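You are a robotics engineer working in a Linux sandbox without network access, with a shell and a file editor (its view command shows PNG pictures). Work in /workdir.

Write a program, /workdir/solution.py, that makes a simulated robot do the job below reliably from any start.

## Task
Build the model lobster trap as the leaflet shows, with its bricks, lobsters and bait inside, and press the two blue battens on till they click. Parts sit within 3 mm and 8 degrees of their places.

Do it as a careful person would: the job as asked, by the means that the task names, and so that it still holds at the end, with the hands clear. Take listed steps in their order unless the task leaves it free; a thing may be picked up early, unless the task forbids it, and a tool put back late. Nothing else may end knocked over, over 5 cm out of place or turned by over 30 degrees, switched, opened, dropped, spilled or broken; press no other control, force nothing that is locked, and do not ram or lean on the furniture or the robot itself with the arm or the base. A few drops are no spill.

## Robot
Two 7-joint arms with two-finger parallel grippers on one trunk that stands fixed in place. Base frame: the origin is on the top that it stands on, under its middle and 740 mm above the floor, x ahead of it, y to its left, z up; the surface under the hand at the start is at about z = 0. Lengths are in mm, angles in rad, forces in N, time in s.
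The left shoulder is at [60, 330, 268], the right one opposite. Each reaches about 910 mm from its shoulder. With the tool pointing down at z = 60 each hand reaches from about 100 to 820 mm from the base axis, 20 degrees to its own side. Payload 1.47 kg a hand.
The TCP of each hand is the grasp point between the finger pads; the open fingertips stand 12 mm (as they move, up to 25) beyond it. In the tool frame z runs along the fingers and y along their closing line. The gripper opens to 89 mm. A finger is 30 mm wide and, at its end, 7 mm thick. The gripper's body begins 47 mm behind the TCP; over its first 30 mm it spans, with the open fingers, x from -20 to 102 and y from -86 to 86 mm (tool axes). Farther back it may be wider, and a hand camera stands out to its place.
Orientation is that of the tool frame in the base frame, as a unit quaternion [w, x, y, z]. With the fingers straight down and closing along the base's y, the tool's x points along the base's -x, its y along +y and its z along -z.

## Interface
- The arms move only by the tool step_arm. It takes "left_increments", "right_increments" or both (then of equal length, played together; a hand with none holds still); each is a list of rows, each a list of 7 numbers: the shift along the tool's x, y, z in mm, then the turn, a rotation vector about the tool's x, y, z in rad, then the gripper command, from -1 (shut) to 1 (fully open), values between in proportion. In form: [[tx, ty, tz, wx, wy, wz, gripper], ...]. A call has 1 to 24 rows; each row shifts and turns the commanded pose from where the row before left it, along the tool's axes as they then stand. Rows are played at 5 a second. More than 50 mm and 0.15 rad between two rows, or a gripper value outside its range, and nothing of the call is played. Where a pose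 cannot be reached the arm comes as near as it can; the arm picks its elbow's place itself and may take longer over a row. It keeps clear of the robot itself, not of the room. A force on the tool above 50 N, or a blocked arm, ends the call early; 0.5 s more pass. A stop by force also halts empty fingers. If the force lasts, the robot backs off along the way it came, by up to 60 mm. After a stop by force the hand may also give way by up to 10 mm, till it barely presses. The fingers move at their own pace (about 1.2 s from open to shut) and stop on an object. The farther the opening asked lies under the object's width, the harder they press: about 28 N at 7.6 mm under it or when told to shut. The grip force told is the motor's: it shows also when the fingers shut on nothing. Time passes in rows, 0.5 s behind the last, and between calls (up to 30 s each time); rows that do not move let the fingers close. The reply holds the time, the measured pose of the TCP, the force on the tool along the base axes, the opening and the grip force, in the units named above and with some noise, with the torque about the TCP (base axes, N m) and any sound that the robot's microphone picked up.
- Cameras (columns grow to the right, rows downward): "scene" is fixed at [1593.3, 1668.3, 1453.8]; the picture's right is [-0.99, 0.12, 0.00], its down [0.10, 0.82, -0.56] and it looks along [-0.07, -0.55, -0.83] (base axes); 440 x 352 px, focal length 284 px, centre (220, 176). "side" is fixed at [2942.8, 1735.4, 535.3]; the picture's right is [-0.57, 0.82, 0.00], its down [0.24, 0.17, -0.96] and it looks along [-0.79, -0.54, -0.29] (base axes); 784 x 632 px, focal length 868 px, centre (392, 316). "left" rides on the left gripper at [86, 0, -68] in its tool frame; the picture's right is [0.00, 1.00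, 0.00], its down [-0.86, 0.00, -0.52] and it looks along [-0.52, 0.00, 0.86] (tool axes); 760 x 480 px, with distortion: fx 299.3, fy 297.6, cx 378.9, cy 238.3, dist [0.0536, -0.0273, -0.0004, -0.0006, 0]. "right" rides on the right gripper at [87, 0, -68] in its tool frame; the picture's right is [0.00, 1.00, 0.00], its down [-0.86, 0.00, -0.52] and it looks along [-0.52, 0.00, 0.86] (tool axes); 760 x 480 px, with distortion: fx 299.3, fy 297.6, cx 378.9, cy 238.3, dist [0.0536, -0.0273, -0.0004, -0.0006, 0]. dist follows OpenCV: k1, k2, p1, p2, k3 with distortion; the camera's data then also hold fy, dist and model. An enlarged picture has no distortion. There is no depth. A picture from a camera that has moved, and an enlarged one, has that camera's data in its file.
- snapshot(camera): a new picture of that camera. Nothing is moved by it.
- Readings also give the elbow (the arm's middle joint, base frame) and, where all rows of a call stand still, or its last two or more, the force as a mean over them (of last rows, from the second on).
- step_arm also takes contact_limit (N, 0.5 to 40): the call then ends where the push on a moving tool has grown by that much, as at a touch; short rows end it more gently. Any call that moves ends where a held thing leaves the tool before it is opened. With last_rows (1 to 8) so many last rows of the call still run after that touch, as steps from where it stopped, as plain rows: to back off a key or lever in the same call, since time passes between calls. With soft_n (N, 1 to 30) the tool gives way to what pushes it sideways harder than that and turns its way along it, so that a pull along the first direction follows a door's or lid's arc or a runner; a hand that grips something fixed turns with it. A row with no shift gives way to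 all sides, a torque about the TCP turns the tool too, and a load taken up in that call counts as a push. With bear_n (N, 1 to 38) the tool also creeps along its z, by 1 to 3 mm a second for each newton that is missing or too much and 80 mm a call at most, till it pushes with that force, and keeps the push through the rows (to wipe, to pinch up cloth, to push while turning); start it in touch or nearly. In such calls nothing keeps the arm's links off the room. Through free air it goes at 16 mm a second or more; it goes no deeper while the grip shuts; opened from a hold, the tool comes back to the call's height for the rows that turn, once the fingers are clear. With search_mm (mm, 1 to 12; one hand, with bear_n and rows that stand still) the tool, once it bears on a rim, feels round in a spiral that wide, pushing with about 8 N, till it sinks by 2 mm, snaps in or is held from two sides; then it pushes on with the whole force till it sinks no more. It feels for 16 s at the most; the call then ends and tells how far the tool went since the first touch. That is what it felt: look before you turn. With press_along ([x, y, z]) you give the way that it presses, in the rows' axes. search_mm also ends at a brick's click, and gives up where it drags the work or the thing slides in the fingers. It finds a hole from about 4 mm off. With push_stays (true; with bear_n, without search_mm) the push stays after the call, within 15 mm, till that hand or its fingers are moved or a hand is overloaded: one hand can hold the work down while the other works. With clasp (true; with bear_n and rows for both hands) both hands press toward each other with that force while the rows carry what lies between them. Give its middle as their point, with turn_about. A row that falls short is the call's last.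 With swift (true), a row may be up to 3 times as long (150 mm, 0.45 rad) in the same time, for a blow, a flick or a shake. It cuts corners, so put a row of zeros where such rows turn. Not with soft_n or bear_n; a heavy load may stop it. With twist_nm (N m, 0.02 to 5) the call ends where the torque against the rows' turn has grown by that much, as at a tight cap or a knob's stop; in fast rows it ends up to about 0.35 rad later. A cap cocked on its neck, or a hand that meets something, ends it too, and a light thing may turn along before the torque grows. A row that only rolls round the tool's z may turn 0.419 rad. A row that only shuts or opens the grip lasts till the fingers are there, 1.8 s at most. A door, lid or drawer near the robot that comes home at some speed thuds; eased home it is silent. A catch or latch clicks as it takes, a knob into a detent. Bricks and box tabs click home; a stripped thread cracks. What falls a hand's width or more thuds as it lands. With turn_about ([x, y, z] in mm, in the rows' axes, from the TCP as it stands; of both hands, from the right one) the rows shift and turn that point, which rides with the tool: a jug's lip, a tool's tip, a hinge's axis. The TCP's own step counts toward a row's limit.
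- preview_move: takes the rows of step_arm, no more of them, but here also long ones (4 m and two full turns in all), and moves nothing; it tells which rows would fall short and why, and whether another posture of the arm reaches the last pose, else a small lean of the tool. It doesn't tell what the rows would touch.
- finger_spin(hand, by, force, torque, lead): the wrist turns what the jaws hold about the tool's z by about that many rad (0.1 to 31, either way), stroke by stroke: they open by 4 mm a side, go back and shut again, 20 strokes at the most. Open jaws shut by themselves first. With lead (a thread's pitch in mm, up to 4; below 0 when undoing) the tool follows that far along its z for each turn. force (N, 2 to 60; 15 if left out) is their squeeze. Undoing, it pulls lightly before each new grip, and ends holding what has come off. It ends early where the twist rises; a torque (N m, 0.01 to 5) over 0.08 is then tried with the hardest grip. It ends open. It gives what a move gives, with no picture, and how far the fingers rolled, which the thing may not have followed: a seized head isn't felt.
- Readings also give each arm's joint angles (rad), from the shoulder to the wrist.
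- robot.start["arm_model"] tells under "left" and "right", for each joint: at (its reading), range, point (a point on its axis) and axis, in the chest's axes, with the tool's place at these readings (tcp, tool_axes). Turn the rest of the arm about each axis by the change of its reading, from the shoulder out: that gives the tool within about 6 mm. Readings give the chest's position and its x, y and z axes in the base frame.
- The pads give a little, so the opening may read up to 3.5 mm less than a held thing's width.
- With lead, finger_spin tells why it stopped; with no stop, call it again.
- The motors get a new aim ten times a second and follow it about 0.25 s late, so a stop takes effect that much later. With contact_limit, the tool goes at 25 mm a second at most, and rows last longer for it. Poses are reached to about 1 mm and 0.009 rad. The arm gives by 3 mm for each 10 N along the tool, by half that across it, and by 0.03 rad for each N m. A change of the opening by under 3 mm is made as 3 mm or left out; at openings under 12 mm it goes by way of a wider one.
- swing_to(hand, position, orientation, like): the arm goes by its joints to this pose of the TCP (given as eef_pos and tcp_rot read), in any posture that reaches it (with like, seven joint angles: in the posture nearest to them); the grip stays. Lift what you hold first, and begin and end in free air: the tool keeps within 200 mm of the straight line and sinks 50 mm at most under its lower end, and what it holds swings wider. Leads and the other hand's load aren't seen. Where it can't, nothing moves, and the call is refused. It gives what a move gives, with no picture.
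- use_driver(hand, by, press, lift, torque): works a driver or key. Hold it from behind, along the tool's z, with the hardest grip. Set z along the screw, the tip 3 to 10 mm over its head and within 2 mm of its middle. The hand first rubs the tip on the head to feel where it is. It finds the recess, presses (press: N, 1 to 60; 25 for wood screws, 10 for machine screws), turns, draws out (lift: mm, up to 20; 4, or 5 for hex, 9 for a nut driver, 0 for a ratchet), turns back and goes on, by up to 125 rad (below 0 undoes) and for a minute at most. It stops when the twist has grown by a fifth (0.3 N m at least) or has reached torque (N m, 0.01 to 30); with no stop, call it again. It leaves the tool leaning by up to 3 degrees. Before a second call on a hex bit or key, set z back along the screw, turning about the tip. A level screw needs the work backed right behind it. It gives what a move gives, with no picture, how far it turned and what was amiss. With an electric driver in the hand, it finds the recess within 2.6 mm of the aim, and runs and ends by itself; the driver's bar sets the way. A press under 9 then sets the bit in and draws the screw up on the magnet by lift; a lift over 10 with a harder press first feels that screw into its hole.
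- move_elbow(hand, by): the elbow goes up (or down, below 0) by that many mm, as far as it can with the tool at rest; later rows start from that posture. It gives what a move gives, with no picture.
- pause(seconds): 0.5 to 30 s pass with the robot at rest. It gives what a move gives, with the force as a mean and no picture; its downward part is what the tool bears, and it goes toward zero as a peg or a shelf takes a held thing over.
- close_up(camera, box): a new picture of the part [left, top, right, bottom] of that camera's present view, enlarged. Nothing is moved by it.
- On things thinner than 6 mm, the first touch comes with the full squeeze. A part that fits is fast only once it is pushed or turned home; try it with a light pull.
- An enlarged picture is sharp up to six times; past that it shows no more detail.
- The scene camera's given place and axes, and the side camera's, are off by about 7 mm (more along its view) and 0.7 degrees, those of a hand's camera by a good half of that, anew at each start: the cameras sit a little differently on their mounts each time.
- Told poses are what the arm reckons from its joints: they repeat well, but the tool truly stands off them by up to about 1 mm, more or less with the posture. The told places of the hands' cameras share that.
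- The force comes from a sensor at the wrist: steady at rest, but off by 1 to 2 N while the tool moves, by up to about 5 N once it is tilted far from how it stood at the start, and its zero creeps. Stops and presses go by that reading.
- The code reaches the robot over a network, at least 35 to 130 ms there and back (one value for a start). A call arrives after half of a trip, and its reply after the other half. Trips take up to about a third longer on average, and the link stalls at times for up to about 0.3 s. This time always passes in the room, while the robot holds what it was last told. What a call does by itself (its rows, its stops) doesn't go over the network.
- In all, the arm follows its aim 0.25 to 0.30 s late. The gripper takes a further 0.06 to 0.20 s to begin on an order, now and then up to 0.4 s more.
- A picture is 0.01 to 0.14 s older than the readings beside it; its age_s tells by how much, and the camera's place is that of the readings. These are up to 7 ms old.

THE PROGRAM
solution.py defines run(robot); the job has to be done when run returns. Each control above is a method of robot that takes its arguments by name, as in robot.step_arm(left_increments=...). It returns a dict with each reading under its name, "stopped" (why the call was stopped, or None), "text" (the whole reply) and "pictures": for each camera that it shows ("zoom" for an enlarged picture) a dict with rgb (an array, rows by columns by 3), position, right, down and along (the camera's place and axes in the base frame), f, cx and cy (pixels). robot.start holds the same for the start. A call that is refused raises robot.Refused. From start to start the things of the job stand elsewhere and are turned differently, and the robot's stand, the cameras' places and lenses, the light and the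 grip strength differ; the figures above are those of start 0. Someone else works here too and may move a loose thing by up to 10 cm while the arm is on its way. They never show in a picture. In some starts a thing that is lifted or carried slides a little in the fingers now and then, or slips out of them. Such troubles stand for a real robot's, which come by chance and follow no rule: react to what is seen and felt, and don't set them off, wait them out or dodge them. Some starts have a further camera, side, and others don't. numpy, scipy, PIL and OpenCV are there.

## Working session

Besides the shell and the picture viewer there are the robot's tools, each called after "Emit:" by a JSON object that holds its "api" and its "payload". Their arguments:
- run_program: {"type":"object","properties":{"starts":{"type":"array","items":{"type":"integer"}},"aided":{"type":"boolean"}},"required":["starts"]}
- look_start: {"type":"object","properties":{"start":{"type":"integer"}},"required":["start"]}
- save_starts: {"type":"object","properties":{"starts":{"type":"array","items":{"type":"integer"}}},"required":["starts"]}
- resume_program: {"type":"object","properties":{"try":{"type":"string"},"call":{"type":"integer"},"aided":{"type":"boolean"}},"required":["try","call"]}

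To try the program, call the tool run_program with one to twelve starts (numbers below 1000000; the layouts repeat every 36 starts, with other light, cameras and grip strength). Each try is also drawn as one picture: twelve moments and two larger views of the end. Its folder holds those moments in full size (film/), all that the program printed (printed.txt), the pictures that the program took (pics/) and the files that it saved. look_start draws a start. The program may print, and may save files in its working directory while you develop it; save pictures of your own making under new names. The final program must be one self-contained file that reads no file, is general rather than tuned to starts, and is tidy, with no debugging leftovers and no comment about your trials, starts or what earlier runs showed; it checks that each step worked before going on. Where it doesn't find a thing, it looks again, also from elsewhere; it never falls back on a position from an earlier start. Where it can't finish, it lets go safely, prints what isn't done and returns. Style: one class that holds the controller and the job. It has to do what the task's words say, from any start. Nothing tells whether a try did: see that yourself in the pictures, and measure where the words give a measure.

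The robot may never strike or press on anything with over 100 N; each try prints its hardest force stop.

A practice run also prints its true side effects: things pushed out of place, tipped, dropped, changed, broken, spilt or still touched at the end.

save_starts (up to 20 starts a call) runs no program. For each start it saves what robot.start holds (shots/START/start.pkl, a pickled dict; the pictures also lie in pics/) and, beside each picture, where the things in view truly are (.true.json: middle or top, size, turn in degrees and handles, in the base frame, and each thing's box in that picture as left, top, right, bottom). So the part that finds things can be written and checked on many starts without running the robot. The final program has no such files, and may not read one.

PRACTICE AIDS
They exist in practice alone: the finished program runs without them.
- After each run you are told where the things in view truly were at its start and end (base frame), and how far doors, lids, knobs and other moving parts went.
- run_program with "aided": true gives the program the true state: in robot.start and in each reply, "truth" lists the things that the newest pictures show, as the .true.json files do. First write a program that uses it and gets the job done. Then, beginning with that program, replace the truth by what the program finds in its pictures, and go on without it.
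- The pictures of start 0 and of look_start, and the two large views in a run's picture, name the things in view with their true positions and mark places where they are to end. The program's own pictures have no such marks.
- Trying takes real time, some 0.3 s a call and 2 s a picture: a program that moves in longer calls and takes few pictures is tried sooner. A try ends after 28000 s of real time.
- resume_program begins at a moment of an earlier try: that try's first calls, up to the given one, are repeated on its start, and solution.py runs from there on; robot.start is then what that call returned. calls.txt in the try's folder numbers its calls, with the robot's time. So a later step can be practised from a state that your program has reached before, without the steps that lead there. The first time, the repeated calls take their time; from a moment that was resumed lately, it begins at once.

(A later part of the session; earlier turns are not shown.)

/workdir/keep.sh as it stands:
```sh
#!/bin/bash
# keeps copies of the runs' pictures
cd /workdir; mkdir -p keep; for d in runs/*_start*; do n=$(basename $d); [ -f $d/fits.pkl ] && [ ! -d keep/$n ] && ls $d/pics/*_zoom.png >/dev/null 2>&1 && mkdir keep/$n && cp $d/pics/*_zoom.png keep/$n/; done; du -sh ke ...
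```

```bash
cd /workdir; ./keep.sh; grep -n -E "force on the tool|leant|blocked" runs/039_start309/log.txt | sed 's/  */ /g' | cut -c1-260 | head; grep -E "FORCED|SETBACK" runs/039_start309/log.txt | sed 's/  */ /g; s/^\([0-9]*\) [0-9]* [0-9]* [0-9]*/\1/' | cut -c1-90 | tr '\n' ';'
```

```text
6.0G	keep
151:95 255 71 581 > step r 7 [ 531. -324.1 168.8] e [0.4 1.4 0.5] F [-0.1 -0.1 0.1] g 88.8 q3 0.04 q7 1.10 L17 the right upper arm leant on something, up to 7 N
650:382 896 158 1530 > swin r 0 [ 329.8 -664.4 422.3] e [-236.3 406.4 5.7] F [ 0.1 -0.3 -0.4] g 4.9 q3 -0.09 q7 2.18 L37 the right upper arm leant on something, up to 12 N
1220:737 1716 305 3008 > step l 15 [510.9 11.1 277.5] e [-64. -13.5 49.3] F [ 2. 2.8 -4.5] g 0.0 q3 -0.02 q7 -1.56 L97 stops so far: 1, the hardest at 166 N | stopped in row 12 (right hand): the force on the tool passed its limit at 166 N (the readings are fro
126 FORCED DROP;129 SETBACK the brick slipped out of the fingers;223 FORCED DROP;226 SETBACK the side panel slipped out of the fingers;278 FORCED DROP;281 SETBACK the end frame slipped out of the fingers;359 FORCED DROP;362 SETBACK the net frame slipped out of the fingers;674 FORCED DROP;677 SETBACK the batten slipped out of the fingers;737 SETBACK the hand was stopped while it rose;776 SETBACK the batten isn't where it was;793 SETBACK the batten isn't where it was;860 SETBACK the batten doesn't click;
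```

```bash
cd /workdir && wc -l src/*.py && cat src/f_job.py | sed -n 1,430p
```

```text
   202 src/a_geom.py
   150 src/b_parts.py
   215 src/c_arm.py
   647 src/d_sight.py
   228 src/e_plan.py
  1142 src/f_job.py
   128 src/z_dev.py
  2712 total


# ---------------------------------------------------------------- the controller and the job

DOWN = np.diag([-1.0, 1.0, -1.0])
REACH = np.array([(60, -760), (920, -760), (920, 760), (60, 760)], np.float32)
SWING_LEVEL = 330
MOST_SWIVEL, MOST_SAG = 1.3, 130
MEETING = np.array([480.0, 0, 200])
GONE, SEEN, SURE = 0.55, 0.7, 0.85
NEARLY_HOME = 4
HARDEST = 41
MOST_PUSH = 42  # how far the trap may be pushed from its place
AWKWARD, REGRIP = 3.5, 2
ATTEMPTS, MOVES = 10, 45
TRUNK = shape([lathe(0, 0, [(60, 0), (60, 900)], 8)] + [lathe(60, 330 * s, [(65, 0), (65, 300)], 8) for s in SIDES])
FIXTURES = {"leaflet": 1, "tray": 2}
MISCALCULATIONS = ArithmeticError, LookupError, ValueError, cv2.error  # what a fit to a bad picture may raise
STOCK = {**FIXTURES, **{name: len(KINDS[name].seats) for name in PARTS}}


class Setback(Exception):
    """Something did not go as planned."""


class NoWay(Setback):
    """An arm can't get to a pose."""


class DeadEnd(Exception):
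    """The job can't be finished."""


def middle_of(thing):
    return apply(thing.pose, thing.sort.shape.middle)


def corners_of(thing, margin=0):
    """The corners of a thing's bounding box, widened by a margin."""
    corners = thing.sort.shape.corners
    return apply(thing.pose, box(*zip(corners.min(0) - margin, corners.max(0) + margin), spacing=1e3).corners)


def standoff_of(thing, plan):
    """How far the hand has to be backed from a hold for its fingers to be clear of the part."""
    way = (backed(plan.tool, 1) - plan.tool)[:3, 3]
    fingers = apply(thing.pose @ plan.flip @ plan.hold, hand_points(plan.opening, plan.opening)[0])
    return max((corners_of(thing) @ way).max() + 10 - (fingers @ way).min(), 15)


def seated(sort, where, seat):
    """Whether a part sits in a seat; a batten stands a little proud till it is pressed."""
    return pose_gap(sort, where, seat) < (4 if sort.name == "batten" else 3)


def clicked_home(thing):
    return thing.seat is not None and thing.sort.name == "batten"


def levelled(where):
    """The nearest pose that stands level on the table."""
    return pose(where[:3, 3] * (1, 1, 0), yaw=np.arctan2(where[1, 0], where[0, 0]))


class TrapBuilder:
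    """Builds the model lobster trap: one hand carries each part while the camera of the other one watches."""

    def __init__(self, robot):
        start = robot.start
        chest = pose(start["chest position"], upright(np.transpose(start["chest axes"])))
        self.robot = robot
        self.readings = dict(start)
        self.arm = {hand: arm_of(start["arm_model"][hand], chest) for hand in HANDS}
        self.lens = {hand: start["pictures"][hand] for hand in HANDS}
        self.mount = {hand: np.zeros(6) for hand in HANDS}
        self.cast = {hand: np.zeros(2) for hand in HANDS}
        self.aim = {hand: self.tool(hand) for hand in HANDS}
        self.opening = dict.fromkeys(HANDS, OPEN)
        self.things = []
        self.floor = None
        self.assembly = KINDS["floor"].shape
        self.table = REACH
        self.bare_table = None
        self.load = None
        self.focus = MEETING
        self.shunned = []
        self.pushed = np.zeros(3)
        self.clicked = False
        self.jostled = False

    # ------------------------------------------------------------ readings and what is known

    def call(self, control, **arguments):
        """Uses one of the robot's controls, listens for a click, and notices a part that has left the fingers."""
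        try:
            reply = getattr(self.robot, control)(**arguments)
        except self.robot.Refused as refusal:
            raise NoWay(f"{control} was refused: {refusal}") from refusal
        self.readings.update(reply)
        heard = " ".join(line for line in reply["text"].splitlines() if line.startswith("heard"))
        self.clicked = self.clicked or "snap" in heard or "click" in heard
        load = self.load
        if load and self.readings[load.hand + "_finger_gap"] < load.gap / 2:
            self.load, self.focus = None, self.tool(load.hand)[:3, 3]
            self.forget([load.thing])
            raise Setback(f"the {load.thing.sort.name} slipped out of the fingers")
        return reply

    def tool(self, hand):
        w, x, y, z = self.readings[hand + "_tcp_rot"]
        return pose(self.readings[hand + "_eef_pos"], Rotation.from_quat([x, y, z, w]).as_matrix())

    def joints(self, hand):
        return np.array(self.readings[hand + "_joint angles"], float)

    def gap(self, hand):
        return int(np.clip(round(self.readings[hand + "_finger_gap"]), 0, OPEN))

    def carries(self, hand):
        return self.load is not None and self.load.hand == hand

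    def all_but(self, *skipped):
        return [thing for thing in self.things if all(thing is not each for each in skipped)]

    def bodies(self, *skipped):
        """Shapes and poses of the things that stand somewhere, but for the skipped ones."""
        return [(thing.sort.shape, thing.pose) for thing in self.all_but(*skipped, self.load and self.load.thing)]

    def screens(self, point, *skipped):
        """The bodies that may hide something near a point."""
        return [(form, where, 0) for form, where in self.bodies(*skipped)
                if np.linalg.norm(apply(where, form.middle) - point) < form.radius + 220]

    def loose(self, name=None):
        """The things that are neither in the trap nor in a hand."""
        return [thing for thing in self.all_but(self.floor, self.load and self.load.thing)
                if thing.seat is None and name in (None, thing.sort.name)]

    def fitted(self):
        return [thing for thing in self.things if thing.seat is not None]

    def built(self):
        """The wooden parts of the trap as far as it stands."""
        return [self.floor] + [thing for thing in self.fitted() if thing.sort.shape.colours == WOOD]

    def open_seats(self):
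        """The sorts and seats of the parts that aren't fitted, in the leaflet's order."""
        return [(KINDS[name], seat) for name in PARTS for seat in KINDS[name].seats
                if all(thing.seat is not seat for thing in self.things)]

    def note(self, sort, where, stray=False):
        self.things.append(Record(sort=sort, pose=where, seat=None, stray=stray))
        return self.things[-1]

    def forget(self, things):
        self.things = self.all_but(*things)

    def move_floor(self, where):
        self.floor.pose = levelled(where)
        for thing in self.fitted():
            thing.pose = self.floor.pose @ thing.seat

    def set_seat(self, thing, seat):
        """Notes that a part is fitted into a seat, or into none any more."""
        thing.seat = seat
        self.move_floor(self.floor.pose)
        self.assembly = joined([(each.sort.shape, invert(self.floor.pose) @ each.pose) for each in self.built()])

    # ------------------------------------------------------------ moving the arms

    def send(self, hand, rows, **options):
        """Plays twists as rows and tells whether all of them ran."""
        rows = [[*map(float, row), 2 * self.opening[hand] / OPEN - 1] for row in rows]
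        for first in range(0, len(rows), 24):
            if self.call("step_arm", **{hand + "_increments": rows[first:first + 24]}, **options)["stopped"]:
                self.aim[hand] = self.tool(hand)
                return False
        return True

    def play(self, hand, path, **options):
        """Moves through a list of poses, one a row, and tells whether the last one was reached."""
        start, self.aim[hand] = self.aim[hand], path[-1]
        return self.send(hand, [twist_between(a, b) for a, b in zip([start] + path, path)], **options)

    def feel_to(self, hand, target, step=5.0, force=8):
        """Moves slowly from where the tool truly is to a pose, and tells whether nothing was touched on the way."""
        self.aim[hand] = self.tool(hand)
        return self.play(hand, glide(self.aim[hand], target, step), contact_limit=force)

    def set_fingers(self, hand, opening):
        self.opening[hand] = opening
        self.send(hand, np.zeros((1, 6)))

    def outline(self, hand):
        """Points on the hand and on what it carries, in the tool's axes."""
        points = [thinned(part, 250) for part in hand_points(self.gap(hand), self.gap(hand))]
        if self.carries(hand):
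            form = self.load.thing.sort.shape
            points.append(apply(self.load.pose, np.vstack([form.corners, thinned(form.edges[:, :3], 150)])))
        return np.vstack(points)

    def lifted(self, hand, tool, level=CRUISE):
        """A tool pose, raised till all of the hand and its load is above a level."""
        return shifted(tool, Z * max(0, level - apply(tool, self.outline(hand))[:, 2].min()))

    def balls(self, hand, joints):
        """Balls that cover an arm with its hand and load, for rows of joint angles."""
        own = HAND_BALLS
        if self.carries(hand):
            corners = corners_of(Record(sort=self.load.thing.sort, pose=self.load.pose))
            own = np.vstack([own, np.c_[corners, np.full(len(corners), 20)]])
        arm = self.arm[hand]
        return np.concatenate([link_balls(arm, joints), moved_balls(arm_state(arm, joints)[0], own)], 1)

    def tall(self):
        """Balls along the upper edges of the leaflet, which stands as high as the shoulders."""
        edges = [apply(sheet.pose, sheet.sort.shape.edges[::5, :3]) for sheet in self.loose("leaflet")]
        points = np.vstack(edges + [Z * 1e4])
        return np.pad(points[points[:, 2] > 170], ((0, 0), (0, 1)))

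    def surroundings(self):
        """Height maps that keep the hands, and the arms' links, off everything that stands round them."""
        bodies = self.bodies()
        return relief(bodies + [(TRUNK, pose())], (400, 0), 900, 10, 18), relief(bodies, (400, 0), 900, 15, 62)

    def margins(self, hand, tools, joints, grounds, others):
        """For poses of an arm: how far it stays above the things, off the other arm's balls and off the leaflet."""
        points, balls = self.outline(hand), self.balls(hand, joints)
        links = balls[:, 6:19, :3] - Z * balls[:, 6:19, 3:]
        above = headroom(grounds[0], np.array([apply(tool, points) for tool in tools]))
        above = np.minimum(above, headroom(grounds[1], links) + 15)
        return above, ball_gap(balls, others), link_gap(self.arm[hand], joints, self.tall())

    def route(self, hand, target, low, spacing, berth):
        """A path to a pose above the things that the arm can follow freely, or None. It keeps a spacing from the
        other arm, and ends so that the arm can go on down to a low pose a berth away from the leaflet."""
        arm, start, grounds = self.arm[hand], self.aim[hand], self.surroundings()
        others = self.balls(other(hand), self.joints(other(hand))[None])[0]
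        _, (spaced,), (offset,) = self.margins(hand, [start], self.joints(hand)[None], grounds, others)
        least = min(0.1, leeway(arm, self.joints(hand)) - 0.01)
        for level, winding in product((CRUISE, 210, 310), (0, 1, -1)):
            up, over = self.lifted(hand, start, level), self.lifted(hand, target, level)
            rise, across = glide(start, up, 25) + [up], glide(up, over, 42, winding) + [over]
            path = rise + across + glide(over, target, 25) + [target]
            joints = None if cuts_in(arm, path) else follow(arm, self.joints(hand), path + glide(target, low, 50))
            if joints is None or link_gap(arm, joints[len(path) - 1:], self.tall()).min() < berth:
                continue
            joints = joints[:len(path)]
            if leeway(arm, joints).min() < least or abs(joints[-1, 2]) > MOST_SWIVEL:
                continue
            clear, apart, off = self.margins(hand, path, joints, grounds, others)
            if clear[len(rise):].min() > 12 and apart.min() > min(spacing, spaced - 2) \
                    and off.min() > min(0.6 * berth, offset - 1, berth) and sag(arm, joints[-1]) < MOST_SAG:
                return path
        return None

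    def swing(self, hand, target, swivel=0.0):
        """Goes to a pose by the joints, into a new posture. The arm is drawn in while it passes the leaflet."""
        arm, joints, stops = self.arm[hand], self.joints(hand), [(target, swivel)]
        way = np.linspace(joints, postures(arm, target[None], swivel)[0][0], 12)[1:-1]
        if link_gap(arm, way, self.tall()).min() < 18:
            stops[:0] = (drawn_in(arm, self.aim[hand], 430), joints[2]), (drawn_in(arm, target, 430), swivel)
        for tool, roll in stops:
            x, y, z, w = Rotation.from_matrix(tool[:3, :3]).as_quat().tolist()
            reply = self.call("swing_to", hand=hand, position=tool[:3, 3].tolist(), orientation=[w, x, y, z],
                              like=postures(arm, tool[None], roll)[0][0].tolist())
            self.aim[hand] = self.tool(hand) if reply["stopped"] else tool
            if reply["stopped"]:
                raise Setback(reply["stopped"])

    def rise(self, hand, level=CRUISE):
        """Lifts the hand straight up, slowly at first, to a level and clear of what stands round it."""
        level = max(level, relief(self.bodies(), self.aim[hand][:3, 3], 45, 5, 5).heights.max() + 15)
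        top = self.lifted(hand, self.aim[hand], level)
        heights = np.cumsum(np.minimum(3 * 1.3 ** np.arange(30), 25))
        path = [shifted(self.aim[hand], Z * z) for z in heights[heights < top[2, 3] - self.aim[hand][2, 3]]]
        if not self.play(hand, path + [top, top]):
            raise Setback("the hand was stopped while it rose")
        self.aim[hand] = self.tool(hand)

    def retreat(self, hand):
        """Draws an empty hand away from what lies between its fingers."""
        if abs(self.aim[hand][2, 1]) > 0.1:
            self.feel_to(hand, backed(self.aim[hand], 100))
        self.rise(hand)

    def raise_elbow(self, hand):
        """Brings the elbow back on top, unless that takes the arm close to the leaflet."""
        arm, joints = self.arm[hand], self.joints(hand)
        way = np.linspace(joints, postures(arm, self.aim[hand][None])[0][0], 4)
        gaps, low = link_gap(arm, way, self.tall()), sag(arm, joints)
        worthwhile = (2 if gaps[0] < 45 else 6) < low < MOST_SAG and abs(joints[2]) < MOST_SWIVEL
        if worthwhile and gaps[1:].min() > min(gaps[0], 20):
            self.call("move_elbow", hand=hand, by=float(low + 10))

    def travel(self, hand, target, make_way=True, low=None):
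        """Goes to a pose above the things. If need be the other arm makes way, and this one takes a new posture."""
        low = target if low is None else low
        joints, _, gaps = clear_postures(self.arm[hand], np.array([target, low]), self.tall())
        spacing, berth, swivel = 20, np.clip(0.8 * gaps.min() - 3, -2, 20), max(joints[:, 2], key=abs)
        path = self.route(hand, target, low, spacing, berth)
        if path is None and make_way and not self.carries(other(hand)):
            crowded = np.linalg.norm((target[:3, 3] - self.arm[other(hand)].points[0])[:2]) < 290
            self.park(other(hand), False, crowded)
            spacing = 0 if crowded else spacing
            path = self.route(hand, target, low, spacing, berth)
        if path is None:
            self.rise(hand, SWING_LEVEL)
            high = self.lifted(hand, target, SWING_LEVEL)
            stops = np.array([drawn_in(self.arm[hand], high, radius) for radius in (570, 490, 410)])
            self.swing(hand, stops[np.argmax(postures(self.arm[hand], stops, swivel)[1] > 0)], swivel)
            path = self.route(hand, target, low, spacing, np.clip(berth - 6, -2, 4))
        if path is None or not self.play(hand, path) or np.linalg.norm((self.tool(hand) - target)[:3, 3]) > 15:
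            self.aim[hand] = self.tool(hand)
            raise NoWay("there is no free way for the arm")
        self.raise_elbow(hand)

    def hover(self, hand, low, standoff=0):
        """Goes to a pose clear above the things, from which the hand can come down to a low one."""
        tool = self.lifted(hand, backed(low, standoff))
        lack = 15 - headroom(self.surroundings()[0], apply(tool, self.outline(hand)))
        self.travel(hand, shifted(tool, Z * max(lack, 0)), low=low)

    @contextmanager
    def trying(self, tool):
        """Shuns a tool pose from now on if what is done there fails."""
        try:
            yield
        except Setback:
            self.shunned.append(tool)
            raise

    def park(self, hand, make_way=True, far=False):
        """Takes a hand out of the way; far, the whole arm leans aside and leaves room round its shoulder."""
        place = np.multiply((-20, 790, 490) if far else (380, 520, 380), (1, HANDS[hand], 1))
        options = np.array([pose(place, DOWN, yaw) for yaw in np.arange(12) * np.pi / 6])
        joints, room = postures(self.arm[hand], options)
        target = options[np.argmin(np.abs(joints[:, 6] - self.joints(hand)[6]) + 100 * (room < 0.3))]
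        if far:
            self.rise(hand, SWING_LEVEL)
            self.swing(hand, target)
        else:
            self.travel(hand, target, make_way)

    # ------------------------------------------------------------ looking

    def look(self, hand, points=None):
        """A view from a hand's camera, enlarged to hold the points."""
        lens = self.lens[hand]
        size = np.array(lens["rgb"].shape[1::-1])
        low, high = np.zeros(2), size
        if points is not None:
            local = apply(invert(self.tool(hand) @ CAMERA), points)
            pixels = np.clip(local[:, :2] / np.maximum(local[:, 2:], 1) * lens["f"] + (lens["cx"], lens["cy"]), 0, size)
            half = size / 2 * np.clip(((np.ptp(pixels, axis=0) + 30) / size).max(), 0.2, 1)
            centre = np.clip((pixels.min(0) + pixels.max(0)) / 2, half, size - half)
            low, high = centre - half, centre + half
        bounds = [int(round(value)) for value in (*low, *high)]
        picture = self.call("close_up", camera=hand, box=bounds)["pictures"]["zoom"]
        blockers = [(hand_shape(self.gap(each)), self.tool(each), 1.5) for each in HANDS]
        view = view_of(picture, blockers + [(CAMERA_SHAPE, self.tool(other(hand)), 3)])
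        view.hand, view.pose, view.cast = hand, twisted(view.told, self.mount[hand]), self.cast[hand]
        return view

    def viewpoints(self, hand, point, distances, elevations, others):
        """The poses from which a hand's camera can look at a point, with the arm's joint angles and leeway there."""
        tools = np.array([looking(point, distance, heading, np.radians(elevation), 0.1) for distance in distances
                          for elevation in elevations for heading in np.arange(18) * np.pi / 9])
        joints, room = postures(self.arm[hand], tools)
        clear, apart, off = self.margins(hand, tools, joints, self.surroundings(), others)
        good = (room > 0.25) & (clear > 25) & (apart > 35) & (off > 15)
        return tools[good], joints[good], room[good]

    def inspect(self, point, radius, count=3, hands=None):
        """Views of a spot from several sides, taken by the hand that gets round it best."""
        others = self.balls(self.load.hand, self.joints(self.load.hand)[None])[0] if self.load else np.zeros((1, 4))
        for farther, elevation in ((1, 62), (1.3, 50), (1.6, 72)):
            options = {hand: self.viewpoints(hand, point, [farther * max(280, 1.8 * radius)], [elevation], others)
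                       for hand in hands or HANDS if not self.carries(hand)}
            hand = max(options, key=lambda each: len(options[each][0]) + np.tanh(HANDS[each] * point[1] / 200) * 4)
            tools, joints, _ = options[hand]
            if len(tools) > 2:
                break
        order = np.argsort(joints[:, 6] * (1 if self.joints(hand)[6] < 0 else -1))
        self.opening[hand], views = OPEN, []
        for k in sorted({int((n + 0.5) * len(order) / count) for n in range(count)}) if len(order) else ():
            with suppress(NoWay):
                self.travel(hand, tools[order[k]])
                views.append(self.look(hand, point + circle(radius, 12)))
        return views

    def overview(self):
        """Views of the whole table from high above."""
        views = []
        for hand in HANDS:
            self.opening[hand] = OPEN
            self.rise(hand, 360)
        tours = {hand: [looking(np.array([500, side * 270, 0]), 520, np.radians(-side * heading), np.radians(70), 0.1)
                        for heading in (35, 120, 210, 300)] for hand, side in HANDS.items()}
        for hand in sorted(HANDS, key=lambda each: -HANDS[each] * self.aim[each][1, 3]):
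            self.swing(hand, tours[hand][0])
        for hand in HANDS:
            for tool in tours[hand]:
                self.travel(hand, tool)
                views.append(self.look(hand))
            self.cast[hand][:] = colour_cast(views[-len(tours[hand]):])
            self.park(hand)
        return views

    def calibrate(self, views):
        """Learns from views of the floor how the two cameras sit on their mounts."""
        form, where, sights = self.assembly, self.floor.pose, []
        for view in views:
            others = self.screens(where[:3, 3], *self.built())
            fit = fit_pose(form, where, [view], others, doubt(where, 6, 0.5, 0.012, 0.002))
            fit = fit_pose(form, fit.pose, [view], others, doubt(where, 1.5, 2, 0.004, 0.006))
            if fit.count > 200 and fit.share > 0.4:
                fit.pose = view.told @ invert(view.pose) @ fit.pose
                sights.append((view.hand, view.told, fit))
        if len({hand for hand, _, _ in sights}) < 2:
            raise Setback("the cameras don't both show the trap's floor")
        self.mount, where = mount_errors(sights, where)
        self.move_floor(where)
        for view in views:
            view.pose = twisted(view.told, self.mount[view.hand])

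    def inset(self, point):
        """How far a point lies inside the table's outline."""
        return cv2.pointPolygonTest(np.float32(self.table), (float(point[0]), float(point[1])), True)
```

```bash
cd /workdir && sed -n 430,800p src/f_job.py
```

```text
    def in_trap(self, point, margin=0):
        return (np.abs(apply(invert(self.floor.pose), point)) < np.abs(self.assembly.corners).max(0) + margin)[:2].all()

    def touches_trap(self, thing):
        return any(self.in_trap(point, 15) for point in apply(thing.pose, thinned(thing.sort.skin, 100)))

    def area_round(self, point, radius):
        """The part of the table round a point."""
        disc = np.float32((point + circle(radius, 12))[:, :2])
        size, outline = cv2.intersectConvexConvex(disc, np.float32(self.table))
        return outline.reshape(-1, 2) if size > radius ** 2 / 2 else disc

    def find_floor(self, views, area, least=0.3):
        """Looks for the trap in an area and tells whether it is there."""
        fits = locate(kind("floor", self.assembly, usual=[pose()]), 1, views, area, [])
        if not fits or fits[0].share < least:
            return False
        self.floor = self.floor or self.note(KINDS["floor"], fits[0].pose)
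        self.move_floor(fits[0].pose)
        return True

    def missing(self, name):
        return STOCK[name] - sum(thing.sort.name == name for thing in self.things)

    def gather(self, scenes, names, least=SEEN, fallen=False):
        """Looks in scenes (views, area) for the missing things of these names. Gives the doubtful finds."""
        added, finds = True, []
        while added:
            others, added, finds = [(form, where, 0) for form, where in self.bodies()], [], []
            for sort in map(KINDS.get, names):
                for views, area in [scene for scene in scenes if scene[0] and self.missing(sort.name)]:
                    fits = [fit for fit in locate(sort, self.missing(sort.name), views, area, others)
                            if not self.in_trap(apply(fit.pose, sort.shape.middle))]
                    if fallen and sort.seats and not (fits and grade(fits[0]) > SURE + 0.1):
                        fits += locate_fallen(sort, views, area, others)
                    finds += [(sort, fit) for fit in fits if self.inset(apply(fit.pose, sort.shape.middle)) > 10]
            # an end frame has nearly all the edges of the net frame, so it gets the first claim on a place
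            finds.sort(key=lambda find: 0.08 * (find[0].name == "net frame") - grade(find[1]))
            for sort, fit in finds:
                if self.missing(sort.name) and grade(fit) > (SURE if added else least) and \
                        not overlap(sort.shape, fit.pose, added):
                    added.append((sort.shape, self.note(sort, fit.pose, fallen).pose))
        return [Record(sort=sort, pose=fit.pose) for sort, fit in finds if sort.seats and grade(fit) > GONE]

    def survey(self):
        """Finds the trap's floor, the trays, the leaflet and the parts."""
        self.forget(self.loose())
        wide = self.overview()
        self.table = table_outline(wide, REACH)
        if not self.find_floor(wide, self.table):
            raise Setback("the trap's floor isn't to be seen")
        self.calibrate(wide)
        self.gather([(wide, self.table)], FIXTURES)
        self.calibrate(wide + [view for hand in HANDS for view in self.inspect(middle_of(self.floor), 160, 2, [hand])])
        self.bare_table = plan_view(wide, REACH, 0, ("table",))[..., 2] > 0.1
        scenes = [(self.inspect(middle_of(tray), 230), self.area_round(middle_of(tray), 340))
                  for tray in self.loose("tray")]
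        self.forget(self.loose("tray"))
        self.gather(scenes, PARTS)
        self.gather(scenes, ("tray",))
        self.gather([(wide, self.table)], ("tray",))

    def review(self, point, radius=200, count=3, least=SURE):
        """Looks afresh at all that stands round a point, and more closely at a doubtful find."""
        point = np.r_[point[:2], 20]
        views = self.inspect(point, radius, count)
        if not views:
            return
        scenes = [(views, self.area_round(point, radius + 60))]
        if np.linalg.norm((middle_of(self.floor) - point)[:2]) < radius + 50:
            fit = self.fit_trap(views, 3, self.floor.pose)
            wider = self.area_round(point, radius + 150)
            if fit.share > 0.5 or not self.find_floor(views, wider, max(fit.share + 0.1, 0.4)):
                self.move_floor(fit.pose if fit.share > 0.35 else self.floor.pose)
        near = [thing for thing in self.loose() if np.linalg.norm((middle_of(thing) - point)[:2]) < radius]
        gone = [thing for thing in near
                if not (self.refind(thing, views) if thing.stray else self.refit(thing, views, 2))]
        self.forget(gone)
        self.gather(scenes, FIXTURES)
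        for thing in gone:
            if thing.sort.name in FIXTURES and self.missing(thing.sort.name):
                self.things.append(thing)
        doubtful = self.gather(scenes, PARTS, least, True)
        if doubtful and least == SURE:
            self.review(middle_of(doubtful[0]), doubtful[0].sort.shape.radius + 55, 4, (SEEN + SURE) / 2)
        if self.jostled and least == SURE and self.in_trap(point):
            self.audit(views)

    def fit_seated(self, thing, start, views):
        form = thing.sort.shape
        return fit_pose(form, start, views, self.screens(middle_of(thing), thing),
                        doubt(start, 2, 2.5, 2 / form.radius, 3 / form.radius, form.middle))

    def audit(self, views):
        """Once nothing loose can lie on the trap: forgets the fitted parts that two looks don't show in their seats."""
        def sits(part, sights):
            fit = self.fit_seated(part, part.pose, sights)
            shift = apply(fit.pose, part.sort.shape.middle) - middle_of(part)
            return not sights or (grade(fit) > GONE and np.linalg.norm(shift) < 4)

        if any(map(self.missing, PARTS)) or any(self.touches_trap(thing) for thing in self.loose() if thing.sort.seats):
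            return
        for thing in self.fitted():
            if not (clicked_home(thing) or self.lying_over(thing, thing.pose) or sits(thing, views)
                    or sits(thing, self.inspect(middle_of(thing), thing.sort.shape.radius + 55, 4))):
                self.set_seat(thing, None)
                self.forget([thing])
        self.jostled = False

    def refit(self, thing, views, shift):
        """Corrects a standing thing's place from views, and tells whether they show it there."""
        fit = fit_pose(thing.sort.shape, thing.pose, views, self.screens(middle_of(thing), thing),
                       standing_doubt(thing.sort, thing.pose, shift, False))
        if grade(fit) > SEEN:
            thing.pose = fit.pose
        return grade(fit) > SEEN

    def refind(self, thing, views):
        """The same for a thing that may have shifted or tipped in any way."""
        form, others = thing.sort.shape, self.screens(middle_of(thing), thing)
        fit = settle(thing.sort, fit_pose(form, thing.pose, views, others, free_doubt(form, 3)), views, others)
        thing.pose = fit.pose
        return grade(fit) > SURE

    def search(self, name):
        """Looks all over the table, from near the last trouble outward, till no part of a name is missing."""
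        spots = [np.array([x, y, 0.0]) for x in (270, 560) for y in (-460, -150, 150, 460) if self.inset((x, y)) > -100]
        for count in (3, 4):
            for spot in sorted(spots, key=lambda each: np.linalg.norm(each - self.focus)):
                if self.missing(name):
                    self.review(spot, count=count)
        if self.missing(name):
            raise DeadEnd(f"a {name} isn't to be found")

    # ------------------------------------------------------------ choosing how to move a part

    def stance(self, thing, where, among=None, gone=()):
        grounds = grounds_at(self.bodies(thing, *gone), apply(where, thing.sort.shape.middle))
        return stance(thing.sort, where, grounds, self.tall(), self.arm, self.shunned, among)

    def grippable(self, thing, where, among=None, gone=()):
        there = self.stance(thing, where, among, gone)
        return any(transfers(thing.sort, there, there, HANDS))

    def table_room(self, thing):
        """For each cell of the table, how far it is from the table's edge and from anything but one thing."""
        rows, columns = self.bare_table.shape
        heights = relief(self.bodies(thing) + [(TRUNK, pose())], REACH.min(0) + 760, 760, CELL, 0).heights
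        empty = self.bare_table.T & (heights[:columns, :rows] == 0)
        return cv2.distanceTransform(np.uint8(empty), cv2.DIST_L2, 5) * CELL

    def free_spots(self, thing, axes, room, hands):
        """For each hand, the two best poses in its reach in which a part that is turned so would lie on the bare table.
        Each comes with the room round it."""
        form, spots = thing.sort.shape, []
        points, half = (thinned(form.edges[:, :3], 120) - form.middle) @ axes.T, int(form.radius / CELL) + 1
        footprint = np.zeros((2 * half + 1,) * 2, np.uint8)
        footprint[tuple(np.rint(points[:, :2] / CELL).astype(int).T + half)] = 1
        room = cv2.erode(room, footprint, borderValue=0).ravel()[self.bare_table.T.ravel()]
        places = REACH.min(0) + CELL * np.argwhere(self.bare_table.T)
        height = -((form.corners - form.middle) @ axes[2]).min()
        for hand in hands:
            merits = np.minimum(room, 70) - 500 * (room < 10)
            merits -= 0.2 * np.abs(np.linalg.norm(places - self.arm[hand].points[0, :2], axis=1) - 430)
            for _ in range(2):
                best = np.argmax(merits)
                spots.append((placed(thing.sort, axes, np.r_[places[best], height]), room[best]))
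                merits[np.linalg.norm(places - places[best], axis=1) < 100] = -np.inf
        return spots

    def layings(self, thing, take, turns, drop):
        """Batches of transfers that let a part go just above the bare table in some turns, the best spots first."""
        room, hands = self.table_room(thing), sorted(HANDS, key=lambda each: -HANDS[each] * middle_of(thing)[1])
        for spots in zip(*(self.free_spots(thing, axes, room, hands) for axes in turns)):
            stances = [self.stance(thing, shifted(where, Z * drop), take.groups)
                       for where, around in spots if around >= 10]
            yield [plan for each in stances for plan in islice(transfers(thing.sort, take, each, HANDS), 1)]

    def handover(self, thing, take, give):
        """Transfers that bring a part to its goal by way of the other hand, if need be there and back; or None."""
        for passes in (1, 2) if thing.sort.shape.radius > 60 else ():
            chains = []
            for (hand, side), yaw in product(HANDS.items(), (0, -0.5, 0.5)):
                axes = turn(Z * yaw) @ turn(X * side * np.pi / 4)
                turns = [axes @ turn(Y * np.pi), axes][-passes:]
                stances = [take, *(self.stance(thing, placed(thing.sort, each, MEETING)) for each in turns), give]
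                chains += relays(thing.sort, stances, hand if passes == 1 else other(hand))
            if chains:
                return min(chains, key=cost_of)
        return None

    def detour(self, thing, take, give):
        """A transfer that lays a part on a free spot, turned so that it can be brought to its goal from there, and
        the cost of the whole way; or None. Failing that, one that lets it tip over there."""
        sort, spins = thing.sort, [turn(Z * k * np.pi / 4) for k in range(8)]
        turns = [spin @ rest[:3, :3] for spin in spins for rest in sort.rests]
        for drop in (0, 8):
            for firsts in self.layings(thing, take, turns, drop):
                options = [(first, first.cost + 1.5 * second.cost) for first in firsts for second in islice(
                    transfers(sort, self.stance(thing, shifted(first.goal, -Z * drop), give.groups), give, HANDS), 1)]
                if options:
                    return min(options, key=lambda option: option[1])
        hinges = (X, -X) if sort.shape.radius > 60 else (X, -X, Y, -Y)
        for tilt in (0.6, 1.25):
            leans = [turn(hinge * tilt) @ sort.rests[0][:3, :3] for hinge in hinges]
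            for firsts in self.layings(thing, take, [spin @ lean for spin in spins for lean in leans], 9):
                if firsts:
                    return min(firsts, key=lambda first: first.cost), 100
        return None

    def choose(self, sort, goal):
        """The next part of a sort, its transfers, and whether they end at the goal; or None. Stray parts go first."""
        for stray in (True, False):
            things, options = [thing for thing in self.loose(sort.name) if thing.stray == stray], []
            gives = [self.stance(thing, goal, firm_holds(sort)) for thing in things]
            for thing, give in zip(things, gives):
                direct = transfers(sort, self.stance(thing, thing.pose, give.groups), give, HANDS)
                options += [(plan.cost, thing, [plan], True) for plan in islice(direct, 1)]
            for thing, give in zip(things, gives):
                if all(option[0] > AWKWARD for option in options) and give.groups \
                        and (take := self.stance(thing, thing.pose)).groups:
                    if plans := self.handover(thing, take, give):
                        options.append((cost_of(plans) + REGRIP, thing, plans, True))
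                    elif laying := self.detour(thing, take, give):
                        options.append((laying[1] + REGRIP, thing, laying[:1], False))
            if options:
                return min(options, key=lambda option: option[0])[1:]
        return None

    def best_push(self, candidates, ground):
        """The hand that can best make one of these pushes, and that push; or None."""
        tools, options = np.array([push.tool for push in candidates]), []
        for hand in HANDS if candidates else ():
            for push, reach in zip(candidates, reach_costs(self.arm[hand], tools, self.tall(), ground)):
                if (cost := reach + 2 * aversion(self.shunned, push.tool[:3, :3], push.tool[:3, 3])) < AWKWARD:
                    options.append((cost + push.cost, hand, push))
        return min(options, key=lambda option: option[0])[1:] if options else None

    def shoving(self, thing):
        """A hand and a push that bring a part to where it can be gripped; or None."""
        middle, bodies, points = middle_of(thing), self.bodies(thing), apply(thing.pose, thing.sort.skin)
        grounds, under = grounds_at(bodies, middle, 220), relief(bodies, middle, 330, 2, -2)
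        x, y = np.linalg.svd((points - middle)[:, :2], full_matrices=False)[2][0]
        for length in range(40, 230, 30):
            shifts, candidates = circle(length, 144) @ turn(Z * np.arctan2(y, x)).T, []
            passable = [self.inset(middle + shift) > 55 and slides(under, points, shift) for shift in shifts]
            for shift in thinned(shifts[passable], 20):
                if self.grippable(thing, shifted(thing.pose, shift * (1 - 15 / length))):
                    candidates += pushes(points, shift, grounds)
            if push := self.best_push(candidates, grounds[2]):
                return push
        return None

    def widening(self, thing):
        """A hand and a push that take the trap a little away from a part that lies beside it; or None."""
        middle, trap = middle_of(self.floor), [self.floor] + self.fitted()
        points = apply(self.floor.pose, thinned(self.assembly.edges[:, :3], 3000))
        grounds = grounds_at(self.bodies(*trap), middle, 220)
        under = relief(self.bodies(thing, *trap), middle, 330, 2, 2)
        part, candidates = apply(invert(self.floor.pose) @ thing.pose, thing.sort.skin), []

        def room(step):
            beyond = np.abs(part - step) - np.abs(self.assembly.corners).max(0)
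            return np.linalg.norm(np.maximum(beyond[:, :2], 0), axis=1).mean()

        for step in np.vstack([circle(length, 4) for length in (15, 22, 30, 40)]):
            shift, gain = self.floor.pose[:3, :3] @ step, room(step) - room(0)
            if gain > 4 and np.linalg.norm(self.pushed + shift) < MOST_PUSH and slides(under, points, shift):
                for push in pushes(points, shift, grounds):
                    push.cost -= gain / 2
                    candidates.append(push)
        return self.best_push(candidates, grounds[2])

    def lying_over(self, thing, where, gone=()):
        """The parts that would be in the way of a thing that is lowered to a pose or lifted from it."""
        height = apply(where, thing.sort.shape.middle)[2]
        return [each for each in self.all_but(thing, *gone) if each.sort.seats and covers(each, thing.sort, where)
                and (each.seat is None or corners_of(each)[:, 2].min() > height)]

    def free(self, thing, where, among, gone):
        """Whether a thing in a pose could be gripped and lifted if some parts were gone."""
        return not self.lying_over(thing, where, gone) and self.grippable(thing, where, among, gone)

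    def hindrances(self, thing, where, among=None):
        """The parts to take off, in their order, before a thing in a pose is free; None if that won't do."""
        point, gone = apply(where, thing.sort.shape.middle), []

        def distance(part):
            return np.linalg.norm((apply(part.pose, part.sort.skin) - point)[:, :2], axis=1).min()

        while not self.free(thing, where, among, gone):
            near = [each for each in self.all_but(thing, *gone) if each.sort.seats and distance(each) < 90]
            near.sort(key=distance)
            parts = self.lying_over(thing, where, gone)
            parts = parts or [each for each in near if self.free(thing, where, among, gone + [each])]
            parts += [each for each in near if corners_of(each)[:, 2].max() > point[2] + 30]
            parts += [top for each in parts for top in self.lying_over(each, each.pose, gone)]
            movable = (each for each in parts if not clicked_home(each) and self.free(each, each.pose, None, gone))
            part = next(movable, None)
            if not part:
                return None
            gone.append(part)
        return gone

    # ------------------------------------------------------------ taking a part

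    def seize(self, thing, plan, check):
        """Goes down onto the planned hold, with a last check of the part's place on the way, and shuts the fingers."""
        hand, above = plan.hand, standoff_of(thing, plan)

        def approach(distance, step=5.0):
            return self.feel_to(hand, backed(thing.pose @ plan.flip @ plan.hold, distance), step)

        if not approach(above):
            raise Setback(f"something is in the way to the {thing.sort.name}")
        check()
        if not (approach(above - 6) and approach(0, 3.5)):
            raise Setback(f"the fingers don't get round the {thing.sort.name}")
        self.set_fingers(hand, 0)
        gap = self.readings[hand + "_finger_gap"]
        if not max(plan.width - 5, 2) < gap < plan.width + 2.5:
            self.set_fingers(hand, plan.opening)
            raise Setback(f"the fingers didn't get hold of the {thing.sort.name}")
        thing.stray = True
        self.load = Record(hand=hand, thing=thing, pose=invert(plan.hold), gap=gap, width=plan.width,
                           origin=self.tool(hand) @ invert(plan.hold), seat=None, goal=None, tries=0)

    def way_out(self, thing, plan):
        """The least level shift after which a part can be lifted without catching on the fitted ones."""
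        middle, shifts = middle_of(thing), np.vstack([circle(radius, 12) for radius in (0, 4, 8, 13, 20, 30)])
        ground = relief([(each.sort.shape, each.pose) for each in self.fitted()], middle, 170, 1.5, 3)
        caught = (headroom(ground, apply(thing.pose, thing.sort.skin)[:, None, None] + shifts[:, None]) < -19).mean(0)
        grounds = grounds_at(self.bodies(thing), middle)
        free, _ = hand_room(grounds, plan.width, plan.tool[:3, :3], plan.tool[:3, 3] + shifts)
        return shifts[np.argmin(caught + np.linalg.norm(shifts, axis=1) / np.where(free, 3000, 1))]

    def pick(self, thing, plan, watched):
        """Takes a part up. If its goal is to be watched, the other hand goes there first."""
        hand, planned, self.focus = plan.hand, thing.pose, middle_of(thing)
        close = self.touches_trap(thing)
        aside, self.jostled = self.way_out(thing, plan) * close, self.jostled or close

        def check(shift=1.5):
            if not self.refit(thing, [self.look(hand, corners_of(thing, 25))], shift) or \
                    pose_gap(thing.sort, thing.pose, planned) > 8:
                raise Setback(f"the {thing.sort.name} isn't where it was")

        with self.trying(plan.tool):
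            self.opening[hand] = plan.opening
            self.hover(hand, plan.tool, standoff_of(thing, plan))
            if watched:
                with suppress(NoWay):
                    self.watch(other(hand), thing.sort, plan.goal, plan.hold)
            check(3)
            self.seize(thing, plan, check)
        if aside.any():
            self.feel_to(hand, shifted(self.tool(hand), aside + Z * 3), 2.5, 4)
        self.rise(hand)

    def hand_over(self, first, second):
        """Passes the carried part to the other hand."""
        load, thing, form = self.load, self.load.thing, self.load.thing.sort.shape

        def check():
            sigma = doubt(thing.pose, 1.5, 1.5, 0.01, 0.01, form.middle)
            fit = fit_pose(form, thing.pose, [self.look(second.hand, corners_of(thing, 25))], [], sigma)
            thing.pose = fit.pose if grade(fit) > SEEN else thing.pose

        with self.trying(second.tool):
            self.travel(first.hand, first.goal @ invert(load.pose))
```

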